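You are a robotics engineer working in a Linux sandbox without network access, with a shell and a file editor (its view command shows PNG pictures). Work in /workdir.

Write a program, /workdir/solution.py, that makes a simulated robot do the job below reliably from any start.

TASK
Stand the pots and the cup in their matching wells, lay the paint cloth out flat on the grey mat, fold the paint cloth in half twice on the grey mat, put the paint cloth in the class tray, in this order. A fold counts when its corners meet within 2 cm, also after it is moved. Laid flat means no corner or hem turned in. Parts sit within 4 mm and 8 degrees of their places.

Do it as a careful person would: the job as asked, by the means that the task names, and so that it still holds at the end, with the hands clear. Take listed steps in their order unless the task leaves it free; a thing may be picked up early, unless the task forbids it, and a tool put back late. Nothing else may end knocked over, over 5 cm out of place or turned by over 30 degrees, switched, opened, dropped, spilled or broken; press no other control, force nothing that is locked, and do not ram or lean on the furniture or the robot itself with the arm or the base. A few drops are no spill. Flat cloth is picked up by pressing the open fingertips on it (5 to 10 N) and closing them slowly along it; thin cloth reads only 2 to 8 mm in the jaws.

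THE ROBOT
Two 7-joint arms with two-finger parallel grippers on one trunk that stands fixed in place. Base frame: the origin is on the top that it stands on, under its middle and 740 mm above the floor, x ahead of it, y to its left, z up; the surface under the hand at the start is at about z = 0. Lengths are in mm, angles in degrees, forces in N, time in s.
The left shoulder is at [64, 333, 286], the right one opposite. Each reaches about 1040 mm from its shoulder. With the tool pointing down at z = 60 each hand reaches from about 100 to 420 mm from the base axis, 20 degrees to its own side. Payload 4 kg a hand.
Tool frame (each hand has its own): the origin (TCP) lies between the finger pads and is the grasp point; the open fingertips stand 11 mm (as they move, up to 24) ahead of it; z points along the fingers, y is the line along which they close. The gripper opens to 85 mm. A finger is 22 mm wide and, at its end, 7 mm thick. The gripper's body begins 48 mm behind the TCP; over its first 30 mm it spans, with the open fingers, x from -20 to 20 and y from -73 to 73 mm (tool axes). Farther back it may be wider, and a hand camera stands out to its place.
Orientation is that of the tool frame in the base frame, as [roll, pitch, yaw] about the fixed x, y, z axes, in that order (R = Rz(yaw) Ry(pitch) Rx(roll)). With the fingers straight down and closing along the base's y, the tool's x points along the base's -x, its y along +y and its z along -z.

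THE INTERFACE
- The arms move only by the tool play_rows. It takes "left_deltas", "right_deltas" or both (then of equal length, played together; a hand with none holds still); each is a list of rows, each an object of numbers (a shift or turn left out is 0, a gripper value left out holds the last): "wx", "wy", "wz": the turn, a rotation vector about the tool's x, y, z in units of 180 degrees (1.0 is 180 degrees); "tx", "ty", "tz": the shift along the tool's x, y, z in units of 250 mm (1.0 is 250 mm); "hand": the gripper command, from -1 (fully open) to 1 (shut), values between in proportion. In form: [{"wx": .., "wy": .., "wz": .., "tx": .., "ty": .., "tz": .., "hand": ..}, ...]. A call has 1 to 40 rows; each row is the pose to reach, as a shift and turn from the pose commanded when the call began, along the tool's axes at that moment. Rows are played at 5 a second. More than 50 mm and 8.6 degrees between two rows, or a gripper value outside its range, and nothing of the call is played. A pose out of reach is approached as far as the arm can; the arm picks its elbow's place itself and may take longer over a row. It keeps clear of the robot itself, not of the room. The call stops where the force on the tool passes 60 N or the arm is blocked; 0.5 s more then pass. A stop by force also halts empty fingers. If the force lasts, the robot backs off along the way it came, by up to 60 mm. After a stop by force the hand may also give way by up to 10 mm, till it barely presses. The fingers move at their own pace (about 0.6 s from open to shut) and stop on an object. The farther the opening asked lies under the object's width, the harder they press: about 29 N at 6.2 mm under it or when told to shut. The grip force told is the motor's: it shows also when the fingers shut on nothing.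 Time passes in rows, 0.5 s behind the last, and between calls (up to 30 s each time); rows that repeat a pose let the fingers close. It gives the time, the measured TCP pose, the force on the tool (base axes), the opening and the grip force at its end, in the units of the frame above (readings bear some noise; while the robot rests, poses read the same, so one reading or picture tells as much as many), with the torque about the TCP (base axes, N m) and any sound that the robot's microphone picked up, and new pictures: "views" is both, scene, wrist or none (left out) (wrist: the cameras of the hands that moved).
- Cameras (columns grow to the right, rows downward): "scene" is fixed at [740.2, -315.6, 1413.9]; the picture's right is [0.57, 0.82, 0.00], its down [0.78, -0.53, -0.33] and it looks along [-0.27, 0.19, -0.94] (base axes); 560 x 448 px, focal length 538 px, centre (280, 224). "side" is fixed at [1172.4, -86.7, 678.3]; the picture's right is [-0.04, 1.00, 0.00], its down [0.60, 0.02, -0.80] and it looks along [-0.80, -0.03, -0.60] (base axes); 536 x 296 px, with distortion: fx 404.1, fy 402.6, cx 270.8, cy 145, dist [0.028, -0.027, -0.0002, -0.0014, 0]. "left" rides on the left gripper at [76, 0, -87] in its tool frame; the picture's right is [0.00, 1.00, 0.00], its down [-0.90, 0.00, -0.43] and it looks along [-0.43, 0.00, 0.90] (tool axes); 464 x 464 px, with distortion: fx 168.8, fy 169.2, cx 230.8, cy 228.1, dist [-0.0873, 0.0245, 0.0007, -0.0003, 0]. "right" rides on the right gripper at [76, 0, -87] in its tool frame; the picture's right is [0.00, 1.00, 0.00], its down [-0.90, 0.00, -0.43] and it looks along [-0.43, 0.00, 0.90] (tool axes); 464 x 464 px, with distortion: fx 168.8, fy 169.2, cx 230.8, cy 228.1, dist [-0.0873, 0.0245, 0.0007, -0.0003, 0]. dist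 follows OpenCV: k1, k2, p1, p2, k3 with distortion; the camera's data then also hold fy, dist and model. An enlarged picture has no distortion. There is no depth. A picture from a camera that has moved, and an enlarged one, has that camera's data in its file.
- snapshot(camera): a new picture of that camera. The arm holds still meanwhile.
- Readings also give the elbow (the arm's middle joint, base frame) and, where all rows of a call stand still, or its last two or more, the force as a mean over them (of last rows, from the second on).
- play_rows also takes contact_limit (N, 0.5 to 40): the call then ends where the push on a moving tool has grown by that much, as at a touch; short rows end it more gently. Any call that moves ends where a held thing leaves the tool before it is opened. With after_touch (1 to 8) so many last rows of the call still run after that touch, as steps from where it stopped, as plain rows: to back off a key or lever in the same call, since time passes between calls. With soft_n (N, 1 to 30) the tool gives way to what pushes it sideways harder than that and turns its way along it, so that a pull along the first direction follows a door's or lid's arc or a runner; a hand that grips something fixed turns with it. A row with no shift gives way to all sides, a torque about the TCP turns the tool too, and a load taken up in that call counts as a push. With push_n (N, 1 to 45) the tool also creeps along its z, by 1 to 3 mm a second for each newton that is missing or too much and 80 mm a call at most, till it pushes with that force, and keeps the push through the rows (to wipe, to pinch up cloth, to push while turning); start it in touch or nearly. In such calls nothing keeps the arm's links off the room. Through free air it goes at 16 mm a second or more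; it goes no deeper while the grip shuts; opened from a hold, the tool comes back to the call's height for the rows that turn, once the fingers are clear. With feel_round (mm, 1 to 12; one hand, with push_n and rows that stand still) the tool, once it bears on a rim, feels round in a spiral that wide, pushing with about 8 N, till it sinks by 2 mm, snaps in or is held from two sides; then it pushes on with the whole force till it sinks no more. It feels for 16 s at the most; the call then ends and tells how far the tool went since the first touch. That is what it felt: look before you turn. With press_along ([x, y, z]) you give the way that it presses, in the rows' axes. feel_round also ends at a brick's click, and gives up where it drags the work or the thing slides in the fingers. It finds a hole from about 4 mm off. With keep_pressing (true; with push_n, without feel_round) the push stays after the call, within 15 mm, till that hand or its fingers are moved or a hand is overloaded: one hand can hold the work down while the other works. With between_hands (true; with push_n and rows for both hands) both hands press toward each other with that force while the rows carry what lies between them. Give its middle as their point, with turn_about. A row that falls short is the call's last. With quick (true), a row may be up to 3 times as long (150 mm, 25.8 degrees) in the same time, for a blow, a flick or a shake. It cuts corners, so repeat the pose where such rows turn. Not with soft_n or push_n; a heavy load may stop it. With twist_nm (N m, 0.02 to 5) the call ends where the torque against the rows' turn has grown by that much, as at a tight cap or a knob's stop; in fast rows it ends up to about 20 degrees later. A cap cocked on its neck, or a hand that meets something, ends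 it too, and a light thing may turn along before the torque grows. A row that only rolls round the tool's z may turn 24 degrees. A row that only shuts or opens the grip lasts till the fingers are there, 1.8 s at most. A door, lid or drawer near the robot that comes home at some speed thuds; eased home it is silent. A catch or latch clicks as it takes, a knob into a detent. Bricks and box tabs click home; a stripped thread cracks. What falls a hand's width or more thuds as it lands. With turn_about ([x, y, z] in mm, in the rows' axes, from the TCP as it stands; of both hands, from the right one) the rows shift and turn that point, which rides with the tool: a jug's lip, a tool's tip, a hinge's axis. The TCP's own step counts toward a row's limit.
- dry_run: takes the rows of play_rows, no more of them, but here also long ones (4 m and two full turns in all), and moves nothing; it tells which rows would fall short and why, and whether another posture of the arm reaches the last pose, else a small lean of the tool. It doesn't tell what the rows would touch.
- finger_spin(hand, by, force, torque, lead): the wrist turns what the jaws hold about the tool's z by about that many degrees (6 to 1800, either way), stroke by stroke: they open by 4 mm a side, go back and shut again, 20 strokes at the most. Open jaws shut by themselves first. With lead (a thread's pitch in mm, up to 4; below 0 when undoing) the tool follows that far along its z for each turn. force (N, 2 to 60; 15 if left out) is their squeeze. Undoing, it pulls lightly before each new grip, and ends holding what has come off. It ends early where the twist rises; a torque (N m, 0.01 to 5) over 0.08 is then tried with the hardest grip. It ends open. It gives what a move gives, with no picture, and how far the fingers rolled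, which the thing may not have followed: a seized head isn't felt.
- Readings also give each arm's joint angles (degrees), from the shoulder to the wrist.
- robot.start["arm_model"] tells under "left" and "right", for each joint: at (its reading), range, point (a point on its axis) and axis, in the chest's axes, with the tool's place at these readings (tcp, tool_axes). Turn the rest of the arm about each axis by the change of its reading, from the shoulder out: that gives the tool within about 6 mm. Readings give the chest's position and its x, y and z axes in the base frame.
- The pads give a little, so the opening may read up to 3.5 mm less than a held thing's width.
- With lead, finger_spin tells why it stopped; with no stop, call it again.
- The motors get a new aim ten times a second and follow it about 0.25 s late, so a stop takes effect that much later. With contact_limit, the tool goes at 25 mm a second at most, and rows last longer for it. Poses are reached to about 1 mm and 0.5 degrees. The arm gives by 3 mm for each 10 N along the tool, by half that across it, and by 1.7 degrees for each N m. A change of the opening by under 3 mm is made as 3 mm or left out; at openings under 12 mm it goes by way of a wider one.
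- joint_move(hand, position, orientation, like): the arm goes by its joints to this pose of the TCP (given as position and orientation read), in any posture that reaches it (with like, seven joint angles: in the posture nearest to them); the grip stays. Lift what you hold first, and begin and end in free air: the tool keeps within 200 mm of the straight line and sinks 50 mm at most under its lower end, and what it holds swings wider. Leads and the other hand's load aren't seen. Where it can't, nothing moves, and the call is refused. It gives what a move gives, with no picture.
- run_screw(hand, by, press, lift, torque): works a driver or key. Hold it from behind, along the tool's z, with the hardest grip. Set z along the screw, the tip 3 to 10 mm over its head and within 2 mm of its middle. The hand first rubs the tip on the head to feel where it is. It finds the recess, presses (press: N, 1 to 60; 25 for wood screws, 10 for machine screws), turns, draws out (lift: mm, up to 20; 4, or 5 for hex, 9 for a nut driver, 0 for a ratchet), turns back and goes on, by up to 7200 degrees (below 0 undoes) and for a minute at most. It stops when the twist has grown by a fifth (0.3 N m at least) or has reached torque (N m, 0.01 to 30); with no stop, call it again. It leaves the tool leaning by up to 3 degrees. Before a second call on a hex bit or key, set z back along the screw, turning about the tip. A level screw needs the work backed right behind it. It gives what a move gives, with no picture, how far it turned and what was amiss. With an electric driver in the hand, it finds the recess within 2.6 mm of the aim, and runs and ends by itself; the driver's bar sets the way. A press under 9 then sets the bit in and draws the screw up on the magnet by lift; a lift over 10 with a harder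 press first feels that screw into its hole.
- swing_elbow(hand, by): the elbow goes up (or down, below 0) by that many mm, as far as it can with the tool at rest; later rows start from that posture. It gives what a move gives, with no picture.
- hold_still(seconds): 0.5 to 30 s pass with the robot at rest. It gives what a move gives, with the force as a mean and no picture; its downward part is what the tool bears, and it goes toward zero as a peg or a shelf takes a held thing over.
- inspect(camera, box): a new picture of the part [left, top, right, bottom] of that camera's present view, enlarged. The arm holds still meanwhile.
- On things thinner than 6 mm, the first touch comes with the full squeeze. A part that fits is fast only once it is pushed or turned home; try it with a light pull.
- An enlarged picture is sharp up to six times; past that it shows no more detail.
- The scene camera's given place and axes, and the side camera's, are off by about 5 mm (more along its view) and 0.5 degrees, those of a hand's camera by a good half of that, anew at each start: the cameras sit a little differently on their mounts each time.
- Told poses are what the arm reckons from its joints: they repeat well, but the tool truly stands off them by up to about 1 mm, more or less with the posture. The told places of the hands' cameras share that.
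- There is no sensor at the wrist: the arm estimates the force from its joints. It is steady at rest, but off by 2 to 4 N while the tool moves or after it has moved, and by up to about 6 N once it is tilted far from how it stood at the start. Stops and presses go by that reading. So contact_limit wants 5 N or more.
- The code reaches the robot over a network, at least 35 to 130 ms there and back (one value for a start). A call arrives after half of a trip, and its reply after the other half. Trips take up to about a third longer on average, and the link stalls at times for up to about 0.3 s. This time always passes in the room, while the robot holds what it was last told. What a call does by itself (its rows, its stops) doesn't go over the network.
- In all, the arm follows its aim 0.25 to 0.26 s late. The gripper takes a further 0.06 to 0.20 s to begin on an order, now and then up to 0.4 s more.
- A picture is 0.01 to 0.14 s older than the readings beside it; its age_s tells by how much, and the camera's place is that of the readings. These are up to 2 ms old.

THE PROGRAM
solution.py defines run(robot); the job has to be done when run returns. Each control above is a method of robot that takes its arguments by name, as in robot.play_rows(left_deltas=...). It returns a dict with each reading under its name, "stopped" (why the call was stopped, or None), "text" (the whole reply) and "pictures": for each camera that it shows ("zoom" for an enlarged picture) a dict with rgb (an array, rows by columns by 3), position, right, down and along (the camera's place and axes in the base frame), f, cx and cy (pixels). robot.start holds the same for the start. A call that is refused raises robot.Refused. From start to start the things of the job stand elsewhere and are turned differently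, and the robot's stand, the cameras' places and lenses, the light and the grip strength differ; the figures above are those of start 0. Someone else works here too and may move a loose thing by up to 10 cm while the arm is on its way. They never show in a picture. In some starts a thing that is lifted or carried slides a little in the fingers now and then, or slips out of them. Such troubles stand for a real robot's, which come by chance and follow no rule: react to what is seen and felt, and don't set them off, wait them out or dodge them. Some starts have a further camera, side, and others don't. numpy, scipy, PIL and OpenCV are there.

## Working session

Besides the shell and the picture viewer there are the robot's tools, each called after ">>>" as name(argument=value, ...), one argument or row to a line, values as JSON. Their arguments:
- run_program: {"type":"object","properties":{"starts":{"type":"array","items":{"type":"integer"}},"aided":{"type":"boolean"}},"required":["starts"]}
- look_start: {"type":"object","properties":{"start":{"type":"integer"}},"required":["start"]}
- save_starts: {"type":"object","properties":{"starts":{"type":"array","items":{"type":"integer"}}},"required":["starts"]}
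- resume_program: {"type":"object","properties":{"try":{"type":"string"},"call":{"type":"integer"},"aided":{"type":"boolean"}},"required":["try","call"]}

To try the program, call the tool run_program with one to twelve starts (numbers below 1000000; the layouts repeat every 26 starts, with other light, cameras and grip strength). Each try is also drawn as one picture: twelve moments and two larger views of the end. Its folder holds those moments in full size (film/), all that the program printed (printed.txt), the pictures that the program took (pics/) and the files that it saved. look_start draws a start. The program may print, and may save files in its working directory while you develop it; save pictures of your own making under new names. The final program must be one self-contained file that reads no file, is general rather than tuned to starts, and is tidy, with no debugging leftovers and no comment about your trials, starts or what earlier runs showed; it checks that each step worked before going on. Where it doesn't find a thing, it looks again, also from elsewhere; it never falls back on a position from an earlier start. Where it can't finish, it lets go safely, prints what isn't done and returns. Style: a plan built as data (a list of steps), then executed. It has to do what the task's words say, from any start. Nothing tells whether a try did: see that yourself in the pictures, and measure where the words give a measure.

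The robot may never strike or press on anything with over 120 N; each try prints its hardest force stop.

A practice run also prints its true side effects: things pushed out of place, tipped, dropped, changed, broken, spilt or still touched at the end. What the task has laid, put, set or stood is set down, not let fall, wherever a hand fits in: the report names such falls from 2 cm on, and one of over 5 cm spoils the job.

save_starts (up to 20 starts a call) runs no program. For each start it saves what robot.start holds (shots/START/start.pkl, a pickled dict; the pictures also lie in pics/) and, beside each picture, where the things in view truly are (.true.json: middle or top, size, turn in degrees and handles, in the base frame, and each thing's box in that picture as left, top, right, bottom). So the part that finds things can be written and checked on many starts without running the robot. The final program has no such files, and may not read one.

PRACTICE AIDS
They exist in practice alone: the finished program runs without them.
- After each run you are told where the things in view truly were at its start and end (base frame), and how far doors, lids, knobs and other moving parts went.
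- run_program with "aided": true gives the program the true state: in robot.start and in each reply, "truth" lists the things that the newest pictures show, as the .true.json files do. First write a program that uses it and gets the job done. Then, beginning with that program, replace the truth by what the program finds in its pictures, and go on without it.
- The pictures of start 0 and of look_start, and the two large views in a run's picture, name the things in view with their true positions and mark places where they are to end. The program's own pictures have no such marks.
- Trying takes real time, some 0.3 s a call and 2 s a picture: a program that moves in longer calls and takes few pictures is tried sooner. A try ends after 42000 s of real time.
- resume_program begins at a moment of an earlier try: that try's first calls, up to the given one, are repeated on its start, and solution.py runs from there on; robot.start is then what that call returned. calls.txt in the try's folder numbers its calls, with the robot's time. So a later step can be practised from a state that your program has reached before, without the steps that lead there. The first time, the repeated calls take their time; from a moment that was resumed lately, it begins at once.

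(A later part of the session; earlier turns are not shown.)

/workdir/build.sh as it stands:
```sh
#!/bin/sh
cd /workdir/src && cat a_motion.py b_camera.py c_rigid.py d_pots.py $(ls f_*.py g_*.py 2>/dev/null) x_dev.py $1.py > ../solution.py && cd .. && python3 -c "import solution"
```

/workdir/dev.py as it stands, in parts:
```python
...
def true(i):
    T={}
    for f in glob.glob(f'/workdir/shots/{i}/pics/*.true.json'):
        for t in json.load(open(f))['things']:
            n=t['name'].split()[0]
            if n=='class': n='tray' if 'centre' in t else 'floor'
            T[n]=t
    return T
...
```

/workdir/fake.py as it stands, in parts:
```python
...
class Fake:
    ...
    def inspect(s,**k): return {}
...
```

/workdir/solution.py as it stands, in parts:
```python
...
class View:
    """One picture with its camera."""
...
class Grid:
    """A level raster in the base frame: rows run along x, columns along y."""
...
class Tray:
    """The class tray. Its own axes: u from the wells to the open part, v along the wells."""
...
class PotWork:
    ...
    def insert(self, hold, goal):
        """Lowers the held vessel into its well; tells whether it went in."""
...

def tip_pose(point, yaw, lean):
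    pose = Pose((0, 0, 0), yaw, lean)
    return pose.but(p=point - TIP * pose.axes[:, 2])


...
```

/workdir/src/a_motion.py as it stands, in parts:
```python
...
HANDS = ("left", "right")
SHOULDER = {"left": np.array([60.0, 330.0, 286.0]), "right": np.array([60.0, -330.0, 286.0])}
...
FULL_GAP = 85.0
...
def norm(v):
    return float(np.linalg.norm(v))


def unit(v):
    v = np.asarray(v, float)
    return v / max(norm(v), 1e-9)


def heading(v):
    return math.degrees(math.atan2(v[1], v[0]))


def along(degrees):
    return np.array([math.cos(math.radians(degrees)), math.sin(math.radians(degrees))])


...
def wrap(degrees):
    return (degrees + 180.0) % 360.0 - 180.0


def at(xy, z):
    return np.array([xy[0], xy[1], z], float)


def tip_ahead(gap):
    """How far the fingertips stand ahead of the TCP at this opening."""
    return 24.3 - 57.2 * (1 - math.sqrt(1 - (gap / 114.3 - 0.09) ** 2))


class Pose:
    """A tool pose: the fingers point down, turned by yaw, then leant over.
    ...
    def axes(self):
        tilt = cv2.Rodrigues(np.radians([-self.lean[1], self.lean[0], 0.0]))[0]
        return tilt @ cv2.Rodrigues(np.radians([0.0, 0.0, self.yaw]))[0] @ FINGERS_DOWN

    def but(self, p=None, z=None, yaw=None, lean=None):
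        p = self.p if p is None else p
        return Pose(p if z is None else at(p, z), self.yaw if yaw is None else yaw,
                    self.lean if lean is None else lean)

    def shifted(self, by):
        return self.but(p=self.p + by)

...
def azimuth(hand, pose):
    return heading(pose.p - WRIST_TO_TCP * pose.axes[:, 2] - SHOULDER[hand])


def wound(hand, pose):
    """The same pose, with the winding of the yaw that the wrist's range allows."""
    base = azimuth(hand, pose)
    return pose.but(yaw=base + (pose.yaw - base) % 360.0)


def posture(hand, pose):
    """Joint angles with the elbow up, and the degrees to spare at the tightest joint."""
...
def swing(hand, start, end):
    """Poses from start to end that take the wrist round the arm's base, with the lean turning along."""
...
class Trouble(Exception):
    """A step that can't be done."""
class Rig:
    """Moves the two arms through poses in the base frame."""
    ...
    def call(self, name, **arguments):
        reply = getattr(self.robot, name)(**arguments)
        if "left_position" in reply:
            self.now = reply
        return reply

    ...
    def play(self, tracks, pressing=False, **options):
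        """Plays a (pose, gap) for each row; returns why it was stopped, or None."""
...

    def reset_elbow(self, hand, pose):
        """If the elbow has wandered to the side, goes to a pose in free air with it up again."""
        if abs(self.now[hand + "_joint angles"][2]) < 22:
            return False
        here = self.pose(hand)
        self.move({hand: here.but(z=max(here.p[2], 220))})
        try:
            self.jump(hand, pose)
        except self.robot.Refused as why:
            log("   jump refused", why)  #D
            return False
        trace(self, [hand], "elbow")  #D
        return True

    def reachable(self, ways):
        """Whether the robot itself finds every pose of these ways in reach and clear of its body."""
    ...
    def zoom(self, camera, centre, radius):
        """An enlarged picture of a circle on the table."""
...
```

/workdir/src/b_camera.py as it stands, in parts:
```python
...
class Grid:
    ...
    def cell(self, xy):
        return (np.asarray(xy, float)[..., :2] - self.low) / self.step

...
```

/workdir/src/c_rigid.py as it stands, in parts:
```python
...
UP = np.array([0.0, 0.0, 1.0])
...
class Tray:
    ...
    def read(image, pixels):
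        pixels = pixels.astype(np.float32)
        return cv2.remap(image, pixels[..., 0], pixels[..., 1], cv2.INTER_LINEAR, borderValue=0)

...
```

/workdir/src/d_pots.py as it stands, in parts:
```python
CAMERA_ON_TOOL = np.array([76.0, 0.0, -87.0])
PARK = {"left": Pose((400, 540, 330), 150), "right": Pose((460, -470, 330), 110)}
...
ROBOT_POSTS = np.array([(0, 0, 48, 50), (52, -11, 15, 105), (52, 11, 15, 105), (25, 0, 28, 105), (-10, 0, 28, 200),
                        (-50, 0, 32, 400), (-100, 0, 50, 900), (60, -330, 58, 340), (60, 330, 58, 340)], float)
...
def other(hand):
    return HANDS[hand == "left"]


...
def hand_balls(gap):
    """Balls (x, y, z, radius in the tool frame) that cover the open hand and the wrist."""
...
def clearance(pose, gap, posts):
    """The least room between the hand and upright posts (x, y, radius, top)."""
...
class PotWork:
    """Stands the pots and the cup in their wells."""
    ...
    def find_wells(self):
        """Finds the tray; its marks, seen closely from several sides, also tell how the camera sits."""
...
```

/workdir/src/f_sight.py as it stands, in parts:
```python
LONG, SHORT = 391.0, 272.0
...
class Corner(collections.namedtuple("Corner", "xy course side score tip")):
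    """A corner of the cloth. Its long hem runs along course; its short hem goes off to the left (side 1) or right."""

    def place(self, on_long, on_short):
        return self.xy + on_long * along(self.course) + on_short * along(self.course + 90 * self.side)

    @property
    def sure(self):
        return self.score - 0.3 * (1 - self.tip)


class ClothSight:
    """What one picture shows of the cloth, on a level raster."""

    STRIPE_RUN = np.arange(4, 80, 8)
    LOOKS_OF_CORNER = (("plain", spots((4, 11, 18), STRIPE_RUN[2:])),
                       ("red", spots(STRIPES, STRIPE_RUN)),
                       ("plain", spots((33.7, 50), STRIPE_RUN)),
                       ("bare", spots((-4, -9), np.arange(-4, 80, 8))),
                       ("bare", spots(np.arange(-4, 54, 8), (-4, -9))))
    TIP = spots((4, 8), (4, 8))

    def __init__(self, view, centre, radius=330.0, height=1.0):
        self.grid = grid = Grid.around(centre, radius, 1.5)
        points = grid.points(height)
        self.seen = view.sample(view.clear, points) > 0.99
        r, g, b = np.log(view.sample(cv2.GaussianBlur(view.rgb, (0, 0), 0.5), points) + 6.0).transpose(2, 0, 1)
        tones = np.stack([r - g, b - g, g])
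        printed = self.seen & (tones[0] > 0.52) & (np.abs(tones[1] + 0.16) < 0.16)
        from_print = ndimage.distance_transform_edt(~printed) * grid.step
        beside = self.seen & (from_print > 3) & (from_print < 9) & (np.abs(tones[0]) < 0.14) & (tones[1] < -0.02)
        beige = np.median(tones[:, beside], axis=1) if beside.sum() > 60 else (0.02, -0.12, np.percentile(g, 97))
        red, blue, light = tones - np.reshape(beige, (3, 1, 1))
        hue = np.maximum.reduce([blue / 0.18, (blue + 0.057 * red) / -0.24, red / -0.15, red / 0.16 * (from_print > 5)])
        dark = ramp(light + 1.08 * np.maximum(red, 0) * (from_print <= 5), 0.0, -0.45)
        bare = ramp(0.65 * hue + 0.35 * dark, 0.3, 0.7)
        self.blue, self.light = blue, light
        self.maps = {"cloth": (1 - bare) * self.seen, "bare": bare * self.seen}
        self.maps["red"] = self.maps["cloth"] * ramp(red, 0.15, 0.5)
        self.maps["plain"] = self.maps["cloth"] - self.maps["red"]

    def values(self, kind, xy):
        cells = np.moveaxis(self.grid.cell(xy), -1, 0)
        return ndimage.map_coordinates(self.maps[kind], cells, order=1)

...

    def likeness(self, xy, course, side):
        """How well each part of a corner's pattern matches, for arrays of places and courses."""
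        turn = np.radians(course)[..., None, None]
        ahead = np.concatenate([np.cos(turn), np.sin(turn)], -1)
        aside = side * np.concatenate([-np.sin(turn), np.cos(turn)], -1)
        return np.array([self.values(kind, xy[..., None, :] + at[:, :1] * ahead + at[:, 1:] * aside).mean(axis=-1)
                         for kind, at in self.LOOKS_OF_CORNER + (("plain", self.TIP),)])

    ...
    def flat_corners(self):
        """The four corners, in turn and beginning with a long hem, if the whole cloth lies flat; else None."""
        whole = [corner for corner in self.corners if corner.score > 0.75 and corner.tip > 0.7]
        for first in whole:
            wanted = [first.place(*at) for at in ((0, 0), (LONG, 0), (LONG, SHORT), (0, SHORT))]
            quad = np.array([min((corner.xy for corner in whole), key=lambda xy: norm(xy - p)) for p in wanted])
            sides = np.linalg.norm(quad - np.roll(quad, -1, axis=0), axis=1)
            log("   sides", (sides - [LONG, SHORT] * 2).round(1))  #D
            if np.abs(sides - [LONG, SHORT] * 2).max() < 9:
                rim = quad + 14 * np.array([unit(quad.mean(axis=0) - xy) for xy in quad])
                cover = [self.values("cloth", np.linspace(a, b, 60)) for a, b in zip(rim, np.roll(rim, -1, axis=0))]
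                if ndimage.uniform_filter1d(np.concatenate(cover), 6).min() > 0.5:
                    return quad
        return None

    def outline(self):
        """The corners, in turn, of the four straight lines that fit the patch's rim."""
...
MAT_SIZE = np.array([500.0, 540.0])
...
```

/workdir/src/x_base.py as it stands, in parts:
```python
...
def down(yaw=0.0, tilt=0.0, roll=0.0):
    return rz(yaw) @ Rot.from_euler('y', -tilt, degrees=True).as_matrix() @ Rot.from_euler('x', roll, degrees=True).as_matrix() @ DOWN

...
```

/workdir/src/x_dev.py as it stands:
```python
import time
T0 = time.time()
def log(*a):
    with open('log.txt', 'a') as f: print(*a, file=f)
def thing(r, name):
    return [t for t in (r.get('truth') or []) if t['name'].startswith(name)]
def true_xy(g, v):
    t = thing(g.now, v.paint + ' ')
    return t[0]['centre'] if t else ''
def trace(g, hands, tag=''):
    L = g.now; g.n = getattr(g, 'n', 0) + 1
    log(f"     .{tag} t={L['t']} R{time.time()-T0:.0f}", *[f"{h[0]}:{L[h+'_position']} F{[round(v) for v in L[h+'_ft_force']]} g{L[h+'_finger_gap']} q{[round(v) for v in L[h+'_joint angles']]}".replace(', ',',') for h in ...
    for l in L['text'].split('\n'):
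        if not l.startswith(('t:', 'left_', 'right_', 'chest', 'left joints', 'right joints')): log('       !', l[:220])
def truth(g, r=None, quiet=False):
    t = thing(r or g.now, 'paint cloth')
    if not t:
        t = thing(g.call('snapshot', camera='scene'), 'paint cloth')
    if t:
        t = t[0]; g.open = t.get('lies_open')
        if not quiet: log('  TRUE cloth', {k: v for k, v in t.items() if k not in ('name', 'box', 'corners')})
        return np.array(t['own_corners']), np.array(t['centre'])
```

```bash
cd /workdir; sed -i 's/    TIP = spots((4, 8), (4, 8))/    TIP = np.array([(6.0, 6.0), (5.0, 10.0), (10.0, 5.0)])/; s/corner.score > 0.75 and corner.tip > 0.7/corner.score > 0.6 and corner.tip > 0.6/' src/f_sight.py
cat > src/g_hands.py <<'E'


TIP = tip_ahead(0)
Pinch = collections.namedtuple("Pinch", "xy across gap press", defaults=(50.0, 2.3))
Move = collections.namedtuple("Move", "cost pinches paths note", defaults=(None,))
Plan = collections.namedtuple("Plan", "cost poses ways move")


class Mishap(Exception):
    """Something that went wrong with the cloth and is put right by starting afresh."""


def tip_pose(point, yaw, lean):
    pose = Pose((0, 0, 0), yaw, lean)
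    return pose.but(p=point - TIP * pose.axes[:, 2])


def tip_of(pose):
    return pose.p + TIP * pose.axes[:, 2]


def pressed(pose, gap, depth):
    """The pose with the fingertips, at this opening, that much lower than the shut ones were."""
    return pose.shifted((TIP - tip_ahead(gap)) * pose.axes[:, 2] - depth * UP)


def easy(hand, pose):
    """Whether the arm reaches the pose with room to move on in any direction."""
    joints, spare = posture(hand, pose)
    return spare > 9 and joints[3] > 34


def eased(hand, point, yaw, apart=(0.0, 0.0)):
    """The pose with the fingertips at a point that leans as little as the arm's joints allow, or None.

    An upright upper arm lets the elbow wander, so that is worth some more lean."""
    outward, found = unit(point[:2] - SHOULDER[hand][:2]), None
    for lean in sorted(range(-72, 49, 6), key=abs):
        pose = tip_pose(point, yaw, apart + lean * outward)
        if found and abs(lean) > norm(found.lean - apart) + 20:
            break
        if easy(hand, pose):
            if posture(hand, pose)[0][1] > 5:
                return pose
            found = found or pose
    return found


def raised(hand, pose, height=110.0):
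    """The pose with the fingertips lifted to at least this height."""
    tip = tip_of(pose)
    return pose if tip[2] > height else eased(hand, at(tip, height), pose.yaw, pose.lean) or pose.but(z=height + TIP)


def pinch_pose(hand, pinch, yaw, apart):
    """The pose in which both fingertips bear on the cloth alike, or None."""
    least = apart @ along(yaw)
    for tilt in sorted(range(-48, 49, 6), key=lambda tilt: abs(tilt - least)):
        point = at(pinch.xy, 11 * abs(math.sin(math.radians(tilt))))
        pose = wound(hand, tip_pose(point, yaw, tilt * along(yaw)))
        if easy(hand, pose) and clearance(pose, pinch.gap, ROBOT_POSTS) > 10:
            return pose
    return None


def leans_apart(points):
    """How each of two hands that work close together leans away from the other."""
    if len(points) < 2:
        return {hand: np.zeros(2) for hand in points}
    between = (points["left"][:2] - points["right"][:2])
    lean = unit(between) * np.clip((230 - norm(between)) / 6, 0, 20)
    return {"left": lean, "right": -lean}


def follow(starts, paths):
    """Each hand's poses along its path of (fingertip point, turn since the start), or None."""
    ways = {hand: [] for hand in paths}
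    for stage in zip(*paths.values()):
        aparts = leans_apart({hand: point for hand, (point, _) in zip(paths, stage)})
        for hand, (point, turn) in zip(paths, stage):
            ways[hand].append(eased(hand, point, starts[hand].yaw + turn, aparts[hand]))
            if ways[hand][-1] is None:
                return None
    return ways


def drape(end, way, hang, lowest=4.0):
    """Fingertip points that lay hanging cloth down behind the hand. They begin flatly, to sweep its tail back."""
    heights = np.linspace(hang - 35, lowest, 4)
    backs = 1.05 * (heights - lowest)
    return [at(end - way * back, z) for back, z in [(backs[0] + 125, hang + 20), *zip(backs, heights)]]


def camera_over(hand, place, height):
    """A pose in which the hand's camera looks down on a place."""
    outward = unit(place - SHOULDER[hand][:2])
    tries = itertools.product((0, -10, 10, -20, 20, -30, -40), (180, 130, 230, 90, 270), (0, 70, -70, 140, -140, -220))
    for lean, turn, beyond in sorted(tries, key=lambda t: 3 * abs(t[0]) + 0.2 * abs(t[1] - 180) + abs(t[2])):
        pose = Pose((0, 0, 0), heading(outward) + turn, lean * outward)
        pose = pose.but(p=at(place + beyond * outward + 0.1 * height * -along(pose.yaw), height) - pose.axes @ CAMERA_ON_TOOL)
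        if easy(hand, pose) and posture(hand, pose)[0][1] > 0:
            return pose
    raise Trouble("no hand can look at the cloth")


class ClothHands:
    """Pinches cloth with one hand or both, carries it and lets it go."""

    def __init__(self, rig):
        self.rig = rig
        self.held = set()

    def tip(self, hand):
        return tip_of(self.rig.pose(hand))

    def approach(self, goals):
        """Ways through the air to these poses; a hand that is neither sent nor holding goes out of the way."""
        ways = {}
        for hand in set(HANDS) - self.held:
            here, goal = self.rig.pose(hand), goals.get(hand, PARK[hand])
            if hand in goals or norm(here.p - goal.p) > 30:
                lifted = raised(hand, here)
                ways[hand] = [lifted] + swing(hand, lifted, raised(hand, goal)) + [goal]
        count = max(map(len, ways.values()), default=0)
        return {hand: way[:-1] + way[-1:] * (count + 1 - len(way)) for hand, way in ways.items()}

    def go(self, ways, **options):
        """Moves along the ways; a stop, or cloth that has left the fingers, is a mishap."""
        stopped = ways and self.rig.move(ways, **options)
        lost = {hand for hand in self.held if self.rig.gap(hand) < 0.35}
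        self.held -= lost
        if lost or stopped:
            raise Mishap(f"the cloth left the {lost.pop()} hand" if lost else stopped)

    def look(self, hand, place, radius):
        pose = camera_over(hand, place, 130 + 1.05 * radius)
        self.go(self.approach({hand: pose}), gap=FULL_GAP, rest=1, views="wrist")
        view = self.rig.zoom(hand, place, radius)
        if not self.held:
            for arm in HANDS:
                self.rig.reset_elbow(arm, self.rig.pose(arm), 45)
        return view

    def plan(self, moves):
        """The easiest of these moves that the robot can play."""
        plans = []
        for move in sorted(moves, key=lambda move: move.cost):
            if len(plans) >= 6 and move.cost > sorted(plan.cost for plan in plans)[2]:
                break
            places = {hand: move.pinches[hand].xy if hand in move.pinches else self.tip(hand) for hand in move.paths}
            for sides in itertools.product((-90, 90), repeat=len(move.pinches)):
                poses = {hand: pinch_pose(hand, pinch, pinch.across + side, leans_apart(places)[hand])
                         for (hand, pinch), side in zip(move.pinches.items(), sides)}
                starts = {hand: poses.get(hand, self.rig.pose(hand)) for hand in move.paths}
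                ways = None if None in poses.values() else follow(starts, move.paths)
                if ways:
                    strain = self.strain({hand: [starts[hand]] + ways[hand] for hand in ways})
                    plans.append(Plan(move.cost + strain, poses, ways, move))
        for plan in sorted(plans, key=lambda plan: plan.cost)[:8]:
            log("  plan", len(plans), round(plan.cost), round(plan.move.cost), plan.move.note, {h: (round(p.yaw), p.lean.round().tolist()) for h, p in plan.poses.items()})  #D
            if plan.cost < 1000 and self.playable(plan):
                return plan
        raise Mishap("the hands found no way to take the cloth")

    def playable(self, plan):
        before = self.approach({hand: pose.shifted(45 * UP) for hand, pose in plan.poses.items()})
        counts = [max(map(len, part.values()), default=0) for part in (before, plan.ways)]
        whole = {}
        for hand in {*before, *plan.ways}:
            way = before.get(hand, [self.rig.pose(hand)] * counts[0]) or [self.rig.pose(hand)]
            way = way + [plan.poses.get(hand, way[-1])]
            whole[hand] = way + plan.ways.get(hand, way[-1:] * counts[1])
        count = min(map(len, whole.values()))
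        return self.rig.reachable({hand: way[-count:] for hand, way in whole.items()})

    def strain(self, ways):
        """What speaks against these ways: leans, far turns of the wrists, and hands or arms in each other's way."""
        cost = 0.0
        for hand, way in ways.items():
            cost += norm(way[0].lean) + np.mean([norm(pose.lean) for pose in way]) + norm(way[-1].lean)
            cost += 0.05 * abs(way[0].yaw - self.rig.pose(hand).yaw)
            cost += 0.3 * max(max(-pose.p[1] * np.sign(SHOULDER[hand][1]) + 0.3 * pose.p[2] for pose in way) - 300, 0)
            cost += 0.3 * max(max(abs(pose.yaw - azimuth(hand, pose) - 180) for pose in way) - 120, 0)
        if len(ways) == 2:
            pairs = list(zip(ways["left"], ways["right"]))
            cost += 0.5 * max(max(right.p[1] - left.p[1] + 40 for left, right in pairs), 0)
            room = min(room_between(*pair) for pair in pairs)
            cost += max(50 - room, 0) + 1000 * (room < 8)
        return cost

    def pinch(self, plan):
        """Presses the open fingertips on the cloth and closes them along it."""
        rig, pinches = self.rig, plan.move.pinches
        wide = max(pinch.gap for pinch in pinches.values())
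        self.go(self.approach({hand: pose.shifted(45 * UP) for hand, pose in plan.poses.items()}), gap=wide)
        self.go({hand: pressed(pose, wide, -10) for hand, pose in plan.poses.items()}, speed=120, gap=wide)
        tracks = {}
        for hand, pose in plan.poses.items():
            press = pinches[hand].press
            steps = [(wide, -5), (wide, -1), (wide, press)] + [(gap, press) for gap in np.linspace(wide, 13, 7)]
            tracks[hand] = [(pressed(pose, gap, depth), gap) for gap, depth in steps + [(0, press), (0, press - 1)]]
        self.held |= set(tracks)
        stopped = rig.play(tracks, pressing=True)
        log("PINCH", wide, {h: (rig.gap(h), round(rig.now[h + "_ft_force"][2])) for h in tracks})  #D
        if stopped:
            raise Mishap(stopped)
        self.go({})

    def carry(self, plan, first, last=None, **options):
        self.go({hand: way[first:last] for hand, way in plan.ways.items()}, **options)

    def stretch(self, limit):
        """Moves the hands apart till the cloth between them is taut; returns their distance."""
        between = self.tip("left") - self.tip("right")
        step = unit(between) * max(limit - norm(between), 2) / 2
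        self.rig.move({hand: self.rig.pose(hand).shifted(sign * step) for hand, sign in zip(HANDS, (1, -1))},
                      speed=25, contact_limit=6)
        self.go({})
        return norm(self.tip("left") - self.tip("right"))

    def release(self, hands, forward=(0.0, 0.0), wide=45):
        """Opens the fingers and tips the pleat over to the front."""
        self.held -= set(hands)
        steps = [(0, 0, 20), (0, 1, wide), (0, 2, wide), (8, 8, wide), (14, 25, wide), (14, 60, wide)]
        self.rig.play({hand: [(self.rig.pose(hand).shifted(at(np.multiply(forward, away), up)), gap)
                              for away, up, gap in steps] for hand in hands})

    def slide(self, places, shift):
        """Presses the shut fingertips on the cloth at these places and draws it along the table."""
        yaws = {hand: self.rig.pose(hand) for hand in places}
        paths = {hand: [(at(xy + share * shift, 0), 0) for share in (0, 0.5, 1)] for hand, xy in places.items()}
        ways = follow(yaws, paths)
        if not ways:
            raise Mishap("the hands found no way to draw the cloth")
        ways = {hand: [pose.shifted((np.abs(pose.axes[2, :2]) @ (11, 7) - 1.8) * UP) for pose in way]
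                for hand, way in ways.items()}
        self.go(self.approach({hand: way[0].shifted(12 * UP) for hand, way in ways.items()}), gap=0)
        self.go({hand: way[0] for hand, way in ways.items()}, speed=25, pressing=True)
        self.go({hand: way[1:] for hand, way in ways.items()}, speed=70, rest=1, pressing=True)
        self.go({hand: [way[-1].shifted(up * UP) for up in (10, 50)] for hand, way in ways.items()})


def room_between(left, right):
    """The least room between the two hands."""
    balls = hand_balls(50)
    centres = [pose.p + balls[:, :3] @ pose.axes.T for pose in (left, right)]
    return float((np.linalg.norm(centres[0][:, None] - centres[1], axis=2) - balls[:, 3:] - balls[:, 3]).min())
E
cat > src/g_work.py <<'E'


HEM_INSET, RIDGE_INSET, PLEAT = 15.0, 44.0, 22.0
OUTWARD = {"left": np.array([0.0, 1.0]), "right": np.array([0.0, -1.0])}
AHEAD = np.array([1.0, 0.0])
Span = collections.namedtuple("Span", "bias length hang")
SPANS = {"diagonal": Span(22.0, 392.0, 205.0), "long": Span(0.0, LONG - 2 * HEM_INSET, SHORT - RIDGE_INSET - PLEAT),
         "short": Span(90.0, SHORT - 2 * HEM_INSET, LONG - RIDGE_INSET - PLEAT)}
KITE_HANG = 425.0


def corner_pinch(corner, hem="long"):
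    """A pinch at a corner that makes a pleat along one of its hems and keeps off its very tip."""
    if hem == "long":
        return Pinch(corner.place(HEM_INSET, RIDGE_INSET), corner.course + 90)
    return Pinch(corner.place(RIDGE_INSET, HEM_INSET), corner.course)


class ClothWork:
    """Lays the cloth flat, folds it twice and puts it in the tray."""

    def __init__(self, rig, pots):
        self.rig, self.pots, self.hands = rig, pots, ClothHands(rig)
        self.mat = None
        self.place = None
        self.grips = {}

    def find_mat(self):
        rough = find_mat(self.rig.view("scene"))
        centre = rough.centre if rough else np.array([400.0, 100.0])
        for hand, shift in (("right", (140, -40)), ("right", (200, -150)), ("left", (140, 40))):
            pose = camera_over(hand, centre + shift, 400)
            self.hands.go(self.hands.approach({hand: pose}), gap=FULL_GAP, rest=1, views="wrist")
            self.mat = find_mat(self.rig.view(hand))
            log("MAT", self.mat)  #D
            if self.mat and self.mat.edge:
                return
        raise Trouble("the grey mat and the table's edge weren't found")

    @property
    def middle(self):
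        """The y on the mat at which both hands work best."""
        return float(np.clip(0, self.mat.centre[1] - 45, self.mat.centre[1] + 45))

    def sight(self, hand, place, radius, height=1.0):
        sight = ClothSight(self.hands.look(hand, place, radius), place, radius + 40, height)
        report(self, sight, hand)  #D
        return sight

    def find_cloth(self):
        """A sight of the whole cloth: where it was left, or else anywhere on the table."""
        places = [self.place, self.mat.centre, (280, -330), (480, -330), (300, 330), (230, 0)]
        for place in (np.array(place, float) for place in places if place is not None):
            sight = self.sight("right" if place[1] < 300 else "left", place, 290)
            if sight.centre is not None and (sight.cut_off or norm(sight.centre - place) > 120):
                sight = self.sight("right" if sight.centre[1] < 300 else "left", sight.centre, 290)
            if sight.centre is not None:
                self.place = sight.centre
                return sight
        raise Trouble("the cloth wasn't found")

    def take(self, plan, corners):
        """Pinches as planned and notes how each corner sits in its hand."""
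        self.hands.pinch(plan)
        for hand, corner in corners.items():
            self.grips[hand] = corner._replace(course=corner.course - plan.poses[hand].yaw)

    def in_hand(self, hand):
        """The corner that a hand holds, as it is turned now."""
        grip = self.grips[hand]
        return grip._replace(xy=self.hands.tip(hand)[:2], course=grip.course + self.rig.pose(hand).yaw)

    def trail_moves(self, hand, corner, pinches, start, slant=0.0):
        """Moves that lift the cloth by one corner and trail it over the mat toward the hand's own side."""
        side = OUTWARD[hand][1]
        for veer, aside, pull, lap in itertools.product((0, 25), (0, 50), (0, 110, 220, 330), (-360, 0, 360)):
            way = along(side * (90 - veer))
            end = np.array([440 + 1.5 * veer, self.middle + side * (130 + aside)])
            turn = wrap(heading(-way) + slant - corner.side * 30 - corner.course) + lap
            trail = drape(end, way, KITE_HANG, 120)
            over = start[:2] + pull * unit(trail[0][:2] - start[:2])
            path = [(at(start, start[2] + 40), 0), (at(start[:2] + (over - start[:2]) / 3, max(start[2] + 40, 220)), 0),
                    (at(over, KITE_HANG + 45), turn / 3), (trail[0] + 25 * UP, turn)]
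            if abs(turn) < 270:
                cost = 0.2 * veer + 0.2 * aside + 0.03 * pull + 0.08 * abs(turn)
                yield Move(cost, pinches, {hand: path + [(point, turn) for point in trail]}, (corner, way))

    def trail(self, plan):
        self.hands.carry(plan, 0, 1, speed=100)
        self.hands.carry(plan, 1, 5, rest=3)
        self.hands.carry(plan, 5, speed=150)
        (hand,) = plan.ways
        self.place = self.hands.tip(hand)[:2] - 140 * plan.move.note[1]

    def hang_by_corner(self, sight):
        """Takes an open corner, so that the one across from it comes to lie open. Without one, shakes one out."""
        corners = sight.corners[:3]
        moves = [move._replace(cost=move.cost + 200 * (1 - corner.sure) + extra)
                 for corner in corners for hem, extra in (("long", 0), ("short", 40)) for hand in HANDS
                 for pinch in [corner_pinch(corner, hem)]
                 for move in self.trail_moves(hand, corner, {hand: pinch}, at(pinch.xy, 0))]
        try:
            plan = self.hands.plan(moves)
        except Mishap:
            self.shake_out(sight)
            raise Mishap("no corner of the cloth lay open")
        self.take(plan, {hand: plan.move.note[0] for hand in plan.poses})
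        self.trail(plan)

    def shake_out(self, sight):
        """Trails the cloth over the mat by whatever sticks out farthest."""
        inside = sight.grid.place(np.argwhere(ndimage.binary_erosion(sight.patch, iterations=18) | sight.patch * False))
        inside = inside if len(inside) else sight.centre[None]
        moves = []
        for turn, across, hand in itertools.product(range(0, 360, 60), (0, 90), HANDS):
            xy = inside[np.argmax(inside @ along(turn))]
            corner = Corner(xy, turn + 180.0, 0, 0.0, 0.0)
            moves += [move._replace(cost=move.cost + 300 - norm(xy - sight.centre))
                      for move in self.trail_moves(hand, corner, {hand: Pinch(xy, turn + across)}, at(xy, 0))]
        plan = self.hands.plan(moves)
        self.take(plan, {hand: plan.move.note[0] for hand in plan.poses})
        self.trail(plan)

    def take_diagonal(self):
        """With the free hand, takes the corner that trails."""
        (holder,) = self.hands.held
        hand = other(holder)
        for slant in (40, -40, None):
            held = self.hands.tip(holder)[:2]
            tail = held + 2 * (self.place - held)
            sight = self.sight(hand, tail - 30 * unit(tail - held), 170)
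            reach = np.linalg.norm(sight.grid.place(np.argwhere(sight.patch)) - held, axis=1).max(initial=0)
            for corner in sight.corners:
                if norm(corner.xy - held) > max(reach - 45, 170):
                    return self.spread({hand: corner}, "diagonal")
            if slant is not None:
                moves = self.trail_moves(holder, self.in_hand(holder), {}, self.hands.tip(holder), slant)
                self.trail(self.hands.plan(moves))
        raise Mishap("no corner came to lie open")

    def take_peak(self):
        """One hand lets go of the diagonal and takes the corner at the other end of the kept corner's long hem."""
        holder = max(HANDS, key=lambda hand: along(self.in_hand(hand).course) @ AHEAD)
        hand, held = other(holder), self.in_hand(holder)
        self.hands.release([hand])
        sight = self.sight(hand, np.array([held.xy[0] + 130, self.middle + OUTWARD[hand][1] * 40]), 230)
        corners = [corner for corner in sight.corners if corner.xy[0] > held.xy[0] + 90]
        if not corners:
            raise Mishap("no third corner came to lie open")
        corner = max(corners, key=lambda corner: corner.sure + 0.15 * (corner.side != held.side))
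        line = heading(held.xy - corner.xy)
        is_long = abs(wrap(corner.course - line)) < abs(wrap(corner.course + 90 * corner.side - line))
        self.spread({hand: corner}, "long" if is_long else "short")

    def spread(self, corners, kind):
        """Pinches these corners, holds the cloth taut between both hands and lays it down."""
        span = SPANS[kind]
        pinches = {hand: corner_pinch(corner, "short" if kind == "short" else "long") for hand, corner in corners.items()}
        grips = {hand: corners.get(hand) or self.in_hand(hand) for hand in HANDS}
        starts = {hand: at(pinches[hand].xy, 0) if hand in pinches else self.hands.tip(hand) for hand in HANDS}
        courses = {hand: heading(-OUTWARD[hand]) - grips[hand].side * span.bias for hand in HANDS}
        if kind == "diagonal":
            way, end, lowest = -AHEAD, np.array([self.mat.centre[0] - 60, self.middle]), 8
        else:
            bodies = [along(courses[hand] + 90 * grips[hand].side * (kind == "long")) @ AHEAD for hand in HANDS]
            way, end, lowest = AHEAD, np.array([self.mat.edge + (V["over"] if max(bodies) < 0 else 40), self.middle]), 12
        points = drape(end, way, span.hang, lowest)
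        near = min(norm(starts["left"] - starts["right"]) - 10, span.length - 25)
        moves = []
        for laps in itertools.product((0, -360, 360), repeat=2):
            turns = {hand: wrap(courses[hand] - grips[hand].course) + lap for hand, lap in zip(HANDS, laps)}
            paths = {}
            for hand, start in starts.items():
                high = points[0] + at(OUTWARD[hand] * near / 2, 70)
                paths[hand] = [(at(start, max(start[2], 35)), 0), (at((start + high) / 2, high[2] - 60), turns[hand] / 2),
                               (high, turns[hand])]
                paths[hand] += [(point + at(OUTWARD[hand] * span.length / 2, 0), turns[hand]) for point in points]
            if max(map(abs, turns.values())) < 200:
                moves.append(Move(0.2 * sum(map(abs, turns.values())), pinches, paths, kind))
        plan = self.hands.plan(moves)
        self.take(plan, corners)
        self.hands.carry(plan, 0, 1, speed=100)
        self.hands.carry(plan, 1, 3, speed=170, rest=1)
        length = self.hands.stretch(span.length + 35) - 8
        log("SPAN", kind, round(length + 8)); peek(self, "hang")  #D
        ways = follow({hand: self.rig.pose(hand) for hand in HANDS},
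                      {hand: [(point + at(OUTWARD[hand] * length / 2, 0), 0) for point in points] for hand in HANDS})
        if not ways:
            raise Mishap("the hands found no way to lay the cloth down")
        self.hands.go({hand: way[:1] for hand, way in ways.items()}, speed=120, rest=2)
        self.hands.go({hand: way[1:] for hand, way in ways.items()}, speed=130)
        self.place = end - way * span.hang / 2
        if kind != "diagonal":
            self.draw_back(end, length, span)

    def draw_back(self, end, width, span):
        """Lets the held hem fall over the table's edge, where it hangs itself smooth, and draws the cloth back."""
        peek(self, "edge")  #D
        self.hands.release(HANDS, AHEAD, 60)
        peek(self, "over")  #D
        depth, tail = span.hang + RIDGE_INSET + PLEAT, end[0] - span.hang + 8
        shift = self.mat.far - 28 - depth - tail
        places = {hand: np.array([tail + 35, end[1]]) + OUTWARD[hand] * (width / 2 - 45) for hand in HANDS}
        self.hands.slide(places, shift * AHEAD)
        self.place = np.array([tail + shift + depth / 2, end[1]])

    def let_go(self):
        """Sets down whatever the hands still hold."""
        held = [hand for hand in HANDS if hand in self.hands.held and self.rig.gap(hand) > 0.35]
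        if held:
            tips = {hand: self.hands.tip(hand) for hand in held}
            middle = np.mean(list(tips.values()), axis=0)
            goal = np.clip(middle[:2], (330, self.middle - 130), (self.mat.far - 130, self.middle + 130))
            stages = [at(goal, middle[2]), at(goal + unit(goal - self.place) * min(middle[2], 110), 15)]
            ways = follow({hand: self.rig.pose(hand) for hand in held},
                          {hand: [(stage + at(tip - middle, 0), 0) for stage in stages] for hand, tip in tips.items()})
            self.rig.move(ways or {hand: self.rig.pose(hand).but(z=60) for hand in held}, speed=150)
        low = [hand for hand in HANDS if hand in held or self.hands.tip(hand)[2] < 60]
        self.hands.held.clear()
        if low:
            self.hands.release(low)

    def lay_flat(self):
        """Works the cloth till it is seen to lie flat on the mat; returns its corners."""
        for _ in range(V["rounds"]):
            sight = self.find_cloth()
            quad = sight.flat_corners()
            if quad is not None and (np.abs(quad - self.mat.centre) < MAT_SIZE / 2).all():
                return quad
            try:
                if not self.take_hem(sight):
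                    self.hang_by_corner(sight)
                    self.take_diagonal()
                    self.take_peak()
            except Mishap as mishap:
                log("MISHAP", mishap)  #D
                self.let_go()
        raise Trouble("the cloth wouldn't lie flat")

    def take_hem(self, sight):
        """Spreads the cloth by a hem that lies open from end to end, if there is one."""
        hems = [hem for hem in sight.hems() if min(hem[0].sure, hem[1].sure) > 0.65]
        for first, second, length in sorted(hems, key=lambda hem: 0.1 * (hem[2] == SHORT) - hem[0].sure - hem[1].sure
                                            - (hem[0].xy + hem[1].xy)[0] / 4000):
            ends = sorted((first, second), key=lambda corner: -corner.xy[1])
            try:
                self.spread(dict(zip(HANDS, ends)), "long" if length == LONG else "short")
                return True
            except NoWay:
                continue
        return False

    def fold(self, ends, insets, across, width, goals, gap, press):
        """Pinches the cloth at both ends of a line, lifts it so that it hangs doubled, and lays it down.

        A goal is the way in which it is laid and the middle of where it comes to lie."""
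        line = unit(ends[1] - ends[0])
        pinches = [Pinch(ends[0] + insets[0] * line, across, gap, press), Pinch(ends[1] - insets[1] * line, across, gap, press)]
        middle, hang = (ends[0] + ends[1]) / 2, width / 2 - PLEAT
        moves = []
        for (cost, course, centre), order, facing in itertools.product(goals, (HANDS, HANDS[::-1]), (0, 180)):
            turn, way = wrap(course + facing - across), along(course)
            points = drape(centre + way * (width / 4 - PLEAT), way, hang)
            paths = {}
            for hand, pinch in zip(order, pinches):
                offset = pinch.xy - middle
                turned = [at(norm(offset) * along(heading(offset) + share * turn), 0) for share in (0.5, 1)]
                paths[hand] = [(at(pinch.xy, 30), 0), (at(pinch.xy, hang + 25), 0),
                               (at((middle + points[0][:2]) / 2, hang + 25) + turned[0], turn / 2)]
                paths[hand] += [(point + turned[1], turn) for point in points]
            if abs(turn) < 120:
                moves.append(Move(cost + 0.2 * abs(turn), dict(zip(order, pinches)), paths, (way, centre)))
        plan = self.hands.plan(moves)
        self.hands.pinch(plan)
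        self.hands.carry(plan, 0, 1, speed=80)
        self.hands.carry(plan, 1, 4, speed=130, rest=3)
        peek(self, "foldhang")  #D
        self.hands.carry(plan, 4, speed=100)
        peek(self, "foldlaid")  #D
        self.place = plan.move.note[1]
        return plan

    def fold_once(self, quad):
        x = min(self.mat.far - 165, 470)
        goals = [(0.1 * abs(aside), course, np.array([x, self.middle + aside])) for course in (90, -90) for aside in (0, -50)]
        plan = self.fold([(quad[0] + quad[1]) / 2, (quad[2] + quad[3]) / 2], (14, 14),
                         heading(quad[1] + quad[2] - quad[0] - quad[3]), LONG, goals, V["gap1"], V["press1"])
        self.hands.release(HANDS, plan.move.note[0])
        sight = self.sight("right", self.place, 200, 2)
        quad = sight.outline()
        quad = min((np.roll(quad, k, axis=0) for k in range(4)), key=lambda q: -(q[0] + q[1]) @ plan.move.note[0])
        sides = np.linalg.norm(quad - np.roll(quad, -1, axis=0), axis=1)
        log("FOLD1 sides", sides.round(1))  #D
        return quad

    def fold_twice(self, quad):
        y = quad[:, 1].mean()
        goals = [(0, 180, np.array([x, y])) for x in (420, 460)]
        plan = self.fold([(quad[0] + quad[1]) / 2, (quad[2] + quad[3]) / 2], V["insets2"],
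                         heading(quad[1] + quad[2] - quad[0] - quad[3]), SHORT, goals, V["gap2"], V["press2"])
        return plan
E
python3 - <<'E'
s=open('/workdir/src/g_hands.py').read()
s=s.replace('''def tip_pose(point''','''class NoWay(Mishap):
    """A move that the arms can't make."""


def tip_pose(point''',1).replace('raise Mishap("the hands found no way to take the cloth")','raise NoWay("the hands found no way to take the cloth")')
open('/workdir/src/g_hands.py','w').write(s)
s=open('/workdir/src/g_work.py').read()
s=s.replace("        except Mishap:\n            self.shake_out","        except NoWay:\n            self.shake_out").replace(" | sight.patch * False","")
open('/workdir/src/g_work.py','w').write(s)
s=open('/workdir/src/a_motion.py').read()
s=s.replace("def reset_elbow(self, hand, pose):","def reset_elbow(self, hand, pose, limit=22):").replace('''angles"][2]) < 22:''','''angles"][2]) < limit:''')
open('/workdir/src/a_motion.py','w').write(s)
s=open('/workdir/src/f_sight.py').read()
s=s.replace('''    def likeness(self''','''    @property
    def cut_off(self):
        """Whether the patch reaches to where the picture ends."""
        return bool((self.patch & ~ndimage.binary_erosion(self.seen, iterations=6)).any())

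    def likeness(self''')
open('/workdir/src/f_sight.py','w').write(s)
E
cat >> src/x_dev.py <<'E'
V = dict(over=12, rounds=4, gap1=52, press1=2.3, gap2=50, press2=3.5, insets2=(16, 14))
def short_truth(g, r=None):
    t = thing(r or g.now, 'paint cloth')
    if t: g.C = np.array(t[0]['own_corners']); g.open = t[0].get('lies_open')
    return (str(np.array(t[0]['own_corners']).round().astype(int).tolist()).replace(' ', ''), t[0].get('lies_open')) if t else None
def overtime():
    if time.time() - T0 > V.get('cap', 3000): raise Trouble('time')
def peek(W, tag):
    if V.get('peek', True):
        r = W.rig.call('snapshot', camera='scene'); log('PEEK', tag, r.get('t'), short_truth(W.rig, r))
    overtime()
def report(W, sight, hand):
    g = W.rig; g.k = getattr(g, 'k', 0) + 1; T = short_truth(g); C = g.C[:, :2] if T else np.zeros((4, 2))
    log('SIGHT', g.k, hand, g.now['t'], T, [(int(np.argmin(np.linalg.norm(C - k.xy, axis=1))), round(float(np.min(np.linalg.norm(C - k.xy, axis=1)))), k.side, round(k.score, 2), round(k.tip, 1)) for k in sight.corners])
    G = sight.grid; im = np.ascontiguousarray(sight.picture.astype(np.uint8)); px = lambda p: tuple(int(round(x)) for x in G.cell(p)[::-1])
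    for k in sight.corners:
        cv2.line(im, px(k.place(-5, -5)), px(k.place(55, -5)), (0, 255, 0), 1); cv2.line(im, px(k.place(-5, -5)), px(k.place(-5, 80)), (0, 255, 0), 1)
    for k, p in enumerate(C): cv2.circle(im, px(p), 4, [(0, 255, 0), (0, 255, 255), (0, 0, 255), (255, 0, 255)][k], 1)
    cv2.imwrite('sight%02d.png' % g.k, im[::-1, ::-1, ::-1])
    overtime()
E
sed -i 's/^        self.blue, self.light = blue, light$/        self.picture = view.sample(view.rgb, points)  #D/' src/f_sight.py
cat > src/e12.py <<'E'
import os, re
def run(robot):
    g = Rig(robot); log(os.getcwd())
    S = int(re.search(r'start(\d+)', os.getcwd())[1])
    V.update(over=(12, 30)[S % 2], gap2=(50, 44)[S // 2 % 2], press2=(3.2, 4.5)[S % 2], gap1=(52, 46)[S // 4 % 2])
    log('V', V, thing(robot.start, 'grey mat')[0]['top'])
    try:
        P = PotWork(g); P.find_wells(); W = ClothWork(g, P)
        W.find_mat(); W.place = P.cloth[:, :2].mean(0)
        quad = W.lay_flat(); C = g.C[:, :2]
        log('FLAT', g.now['t'], g.open, np.round([norm(C[i] - C[(i + 1) % 4]) for i in range(4)]))
        quad = W.fold_once(quad); C = g.C[:, :2]
        log('MISMATCH1', round(norm(C[0] - C[1])), round(norm(C[2] - C[3])))
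        plan = W.fold_twice(quad)
        W.hands.release(HANDS, wide=44)
        sight = W.sight('right', W.place, 140, 3); C = g.C[:, :2]
        log('MISMATCH2', round(max(norm(p - q) for p in C for q in C)), sight.outline().round())
    except Exception as e:
        import traceback; log(traceback.format_exc())
E
./build.sh e12
```

```text
(no output)
```

```bash
cd /workdir; cat > t10.py <<'E'
import sys; sys.path.insert(0,'/workdir')
import solution as S, numpy as np, dev, time, os, fake, cv2, inspect
def render(mat,xy,course,side,poly):
    G=S.Grid((-100,-800),(1000,800),1.0); im=np.zeros(G.x.shape+(3,),np.float32); im[:]=(166,136,97); im[G.x>mat[0]+288]=(160,128,107)
    im[(abs(G.x-mat[0])<250)&(abs(G.y-mat[1])<270)]=(125,135,143)
    d=np.stack([G.x-xy[0],G.y-xy[1]],-1); a=d@S.along(course); b=d@S.along(course+90*side)
    M=np.zeros((300,420),np.uint8); cv2.fillPoly(M,[np.array(poly,np.int32)],1)
    ins=(a>=0)&(b>=0)&(a<391)&(b<272); ins[ins]=M[b[ins].astype(int),a[ins].astype(int)]>0
    im[ins]=(222,217,192); e=np.minimum(a,391-a); im[ins&((abs(e-26)<3.5)|(abs(e-41.5)<3.5))]=(205,98,82)
    return S.View(dict(rgb=im,position=(-100,-800,1e6),right=(0,1,0),down=(1,0,0),along=(0,0,-1),f=1e6,cx=0.5,cy=0.5))
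rng=np.random.default_rng(1)
for i in map(int,sys.argv[1:]):
    os.makedirs(f'/tmp/x_start{i}',exist_ok=True); os.chdir(f'/tmp/x_start{i}')
    R=fake.Fake(i,S); T=dev.true(i); mat=np.array(T['grey']['top'])[:2]; R.start['truth']=[T['grey']]; R.st['truth']=[T['paint']]; R.snapshot=lambda **k:{'truth':[T['paint']]}
    st={'n':0}
    def zoom(g,hand,place,radius):
        f=[x for x in inspect.stack() if x.function in('find_cloth','take_diagonal','take_peak','fold_once','fold_twice','run','into_tray')][0]; W=f.frame.f_locals.get('self') or f.frame.f_locals['W']; f=f.function
        if f=='find_cloth' and W.place[1]<-250: return render(mat,np.array(T['paint']['own_corners'][3][:2]),-52+rng.normal()*8,-1,[(0,0),(200,0),(200,200),(0,150)])
        if f=='find_cloth': return render(mat,W.place+(136,195),-90,-1,[(0,0),(391,0),(391,272),(0,272)])
        if f=='take_diagonal':
            (h,)=W.hands.held; t=W.hands.tip(h)[:2]; w=S.unit(W.place-t); return render(mat,t+w*305,S.heading(-w)+35+rng.normal()*15,-1,[(0,0),(150,0),(240,170),(0,130)])
        if f=='take_peak':
            (h,)=W.hands.held; k=W.in_hand(h); return render(mat,k.place(-15,-60),k.course,k.side,[(0,0),(391,0),(391,200),(0,66)])
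        if f=='fold_once': return render(mat,W.place+(136,-97),90,1,[(0,0),(195,0),(195,272),(0,272)])
        return render(mat,W.place+(68,-97),90,1,[(0,0),(195,0),(195,120),(0,120)])
    S.Rig.zoom=zoom
    S.Rig.view=lambda g,c: render(mat,(0,0),0,1,[(0,0),(1,0),(1,1)])
    def wells(P): P.cloth=np.array([T['paint']['centre']]); P.tray=S.Tray(T['tray']['centre'][:2],0,[])
    S.PotWork.find_wells=wells
    S.PotWork.check_tray=lambda P:None
    def log(*a):
        if not str(a[0]).startswith(('     .','   dry','       !','PINCH','SPAN','MISM','PEEK','SIGHT','/tmp','V','   sides','MAT','FOLD1')): print(*a)
    S.log=log
    print('=====',i,mat); t=time.time(); S.run(R); print(round(time.time()-t))
E
python3 t10.py 0 10 22 2 25 2>&1 | cut -c1-230 | sed 's/Corner(xy=array(\([^)]*\)), course=np.float64(\([-0-9]*\)[^)]*)[^)]*)/K \2/'
```

```text
===== 0 [410. 120.]
  plan 25 25 14 (K -49, array([0.42261826, 0.90630779])) {'left': (130, [-0.0, 0.0])}
  plan 2 8 4 diagonal {'right': (293, [0.0, -0.0])}
  plan 2 13 9 long {'right': (293, [0.0, -0.0])}
FLAT 94.6 0.28 [106. 155. 224. 161.]
  plan 26 24 0 (array([6.123234e-17, 1.000000e+00]), array([470.,  76.])) {'right': (180, [-0.0, 0.0]), 'left': (180, [-0.0, 0.0])}
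  plan 16 76 0 (array([-1.0000000e+00,  1.2246468e-16]), array([420.  ,  76.75])) {'left': (270, [-0.0, 12.0]), 'right': (270, [0.0, -12.0])}
6
===== 10 [360. 220.]
  plan 10 11 4 (K -49, array([6.123234e-17, 1.000000e+00])) {'left': (130, [-0.0, 0.0])}
  plan 2 26 9 diagonal {'right': (284, [0.0, -0.0])}
  plan 2 29 9 long {'right': (293, [0.0, -0.0])}
FLAT 91.4 0.3 [137. 171. 215. 154.]
  plan 22 24 0 (array([6.123234e-17, 1.000000e+00]), array([445., 175.])) {'right': (180, [-0.0, 0.0]), 'left': (180, [-0.0, 0.0])}
  plan 16 76 0 (array([-1.0000000e+00,  1.2246468e-16]), array([420.  , 175.75])) {'left': (270, [0.0, 12.0]), 'right': (270, [-0.0, -12.0])}
5
===== 22 [360.  20.]
  plan 94 78 32 (K -47, array([ 0.42261826, -0.90630779])) {'right': (132, [16.0, -18.0])}
  plan 1 27 12 diagonal {'left': (157, [-0.0, 0.0])}
  plan 2 21 9 long {'right': (293, [0.0, -0.0])}
FLAT 93.2 0.28 [114. 134. 217. 154.]
  plan 30 24 0 (array([6.123234e-17, 1.000000e+00]), array([445.,   0.])) {'left': (180, [-0.0, 0.0]), 'right': (180, [-0.0, 0.0])}
  plan 16 76 0 (array([-1.0000000e+00,  1.2246468e-16]), array([460.        ,   0.75000002])) {'left': (270, [0.0, 12.0]), 'right': (270, [-0.0, -12.0])}
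7
===== 2 [410. 220.]
   !! out of reach right [ 432. -330.  318.] 360 [-0.  0.] -5 [ -0.   9.   0.  95.   0.  76. 180.]
  plan 13 10 4 (K -55, array([6.123234e-17, 1.000000e+00])) {'left': (125, [-0.0, 0.0])}
  plan 2 13 6 diagonal {'right': (314, [0.0, -0.0])}
  plan 2 19 9 long {'right': (293, [0.0, -0.0])}
FLAT 91.6 0.29 [122. 181. 223. 154.]
  plan 20 24 0 (array([6.123234e-17, 1.000000e+00]), array([470., 175.])) {'right': (180, [-0.0, 0.0]), 'left': (180, [-0.0, 0.0])}
  plan 16 76 0 (array([-1.0000000e+00,  1.2246468e-16]), array([420.  , 175.75])) {'left': (270, [0.0, 12.0]), 'right': (270, [-0.0, -12.0])}
5
===== 25 [360. 120.]
  plan 24 21 15 (K -47, array([0.42261826, 0.90630779])) {'left': (132, [-0.0, 0.0])}
  plan 2 21 5 diagonal {'right': (284, [0.0, -0.0])}
  plan 2 28 9 long {'right': (293, [0.0, -0.0])}
FLAT 94.6 0.26 [121. 172. 187. 147.]
  plan 26 24 0 (array([6.123234e-17, 1.000000e+00]), array([445.,  76.])) {'left': (180, [-0.0, 0.0]), 'right': (180, [-0.0, 0.0])}
  plan 16 76 0 (array([-1.0000000e+00,  1.2246468e-16]), array([420.  ,  76.75])) {'left': (270, [-0.0, 12.0]), 'right': (270, [0.0, -12.0])}
6
```

```bash
cd /workdir; sed -i 's/at(place + beyond \* outward + 0.1 \* height \* -along(pose.yaw), height)/at(place + beyond * outward, height)/; s/130 + 1.05 \* radius/60 + 1.55 * radius/' src/g_hands.py; ./build.sh e12; python3 t10.py 0 22 2>&1 | grep -c plan; python3 t10.py 0 22 2>&1 | grep -v plan
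```

```text
10
===== 0 [410. 120.]
FLAT 95.0 0.28 [106. 155. 224. 161.]
6
===== 22 [360.  20.]
FLAT 93.4 0.28 [114. 134. 217. 154.]
7
```

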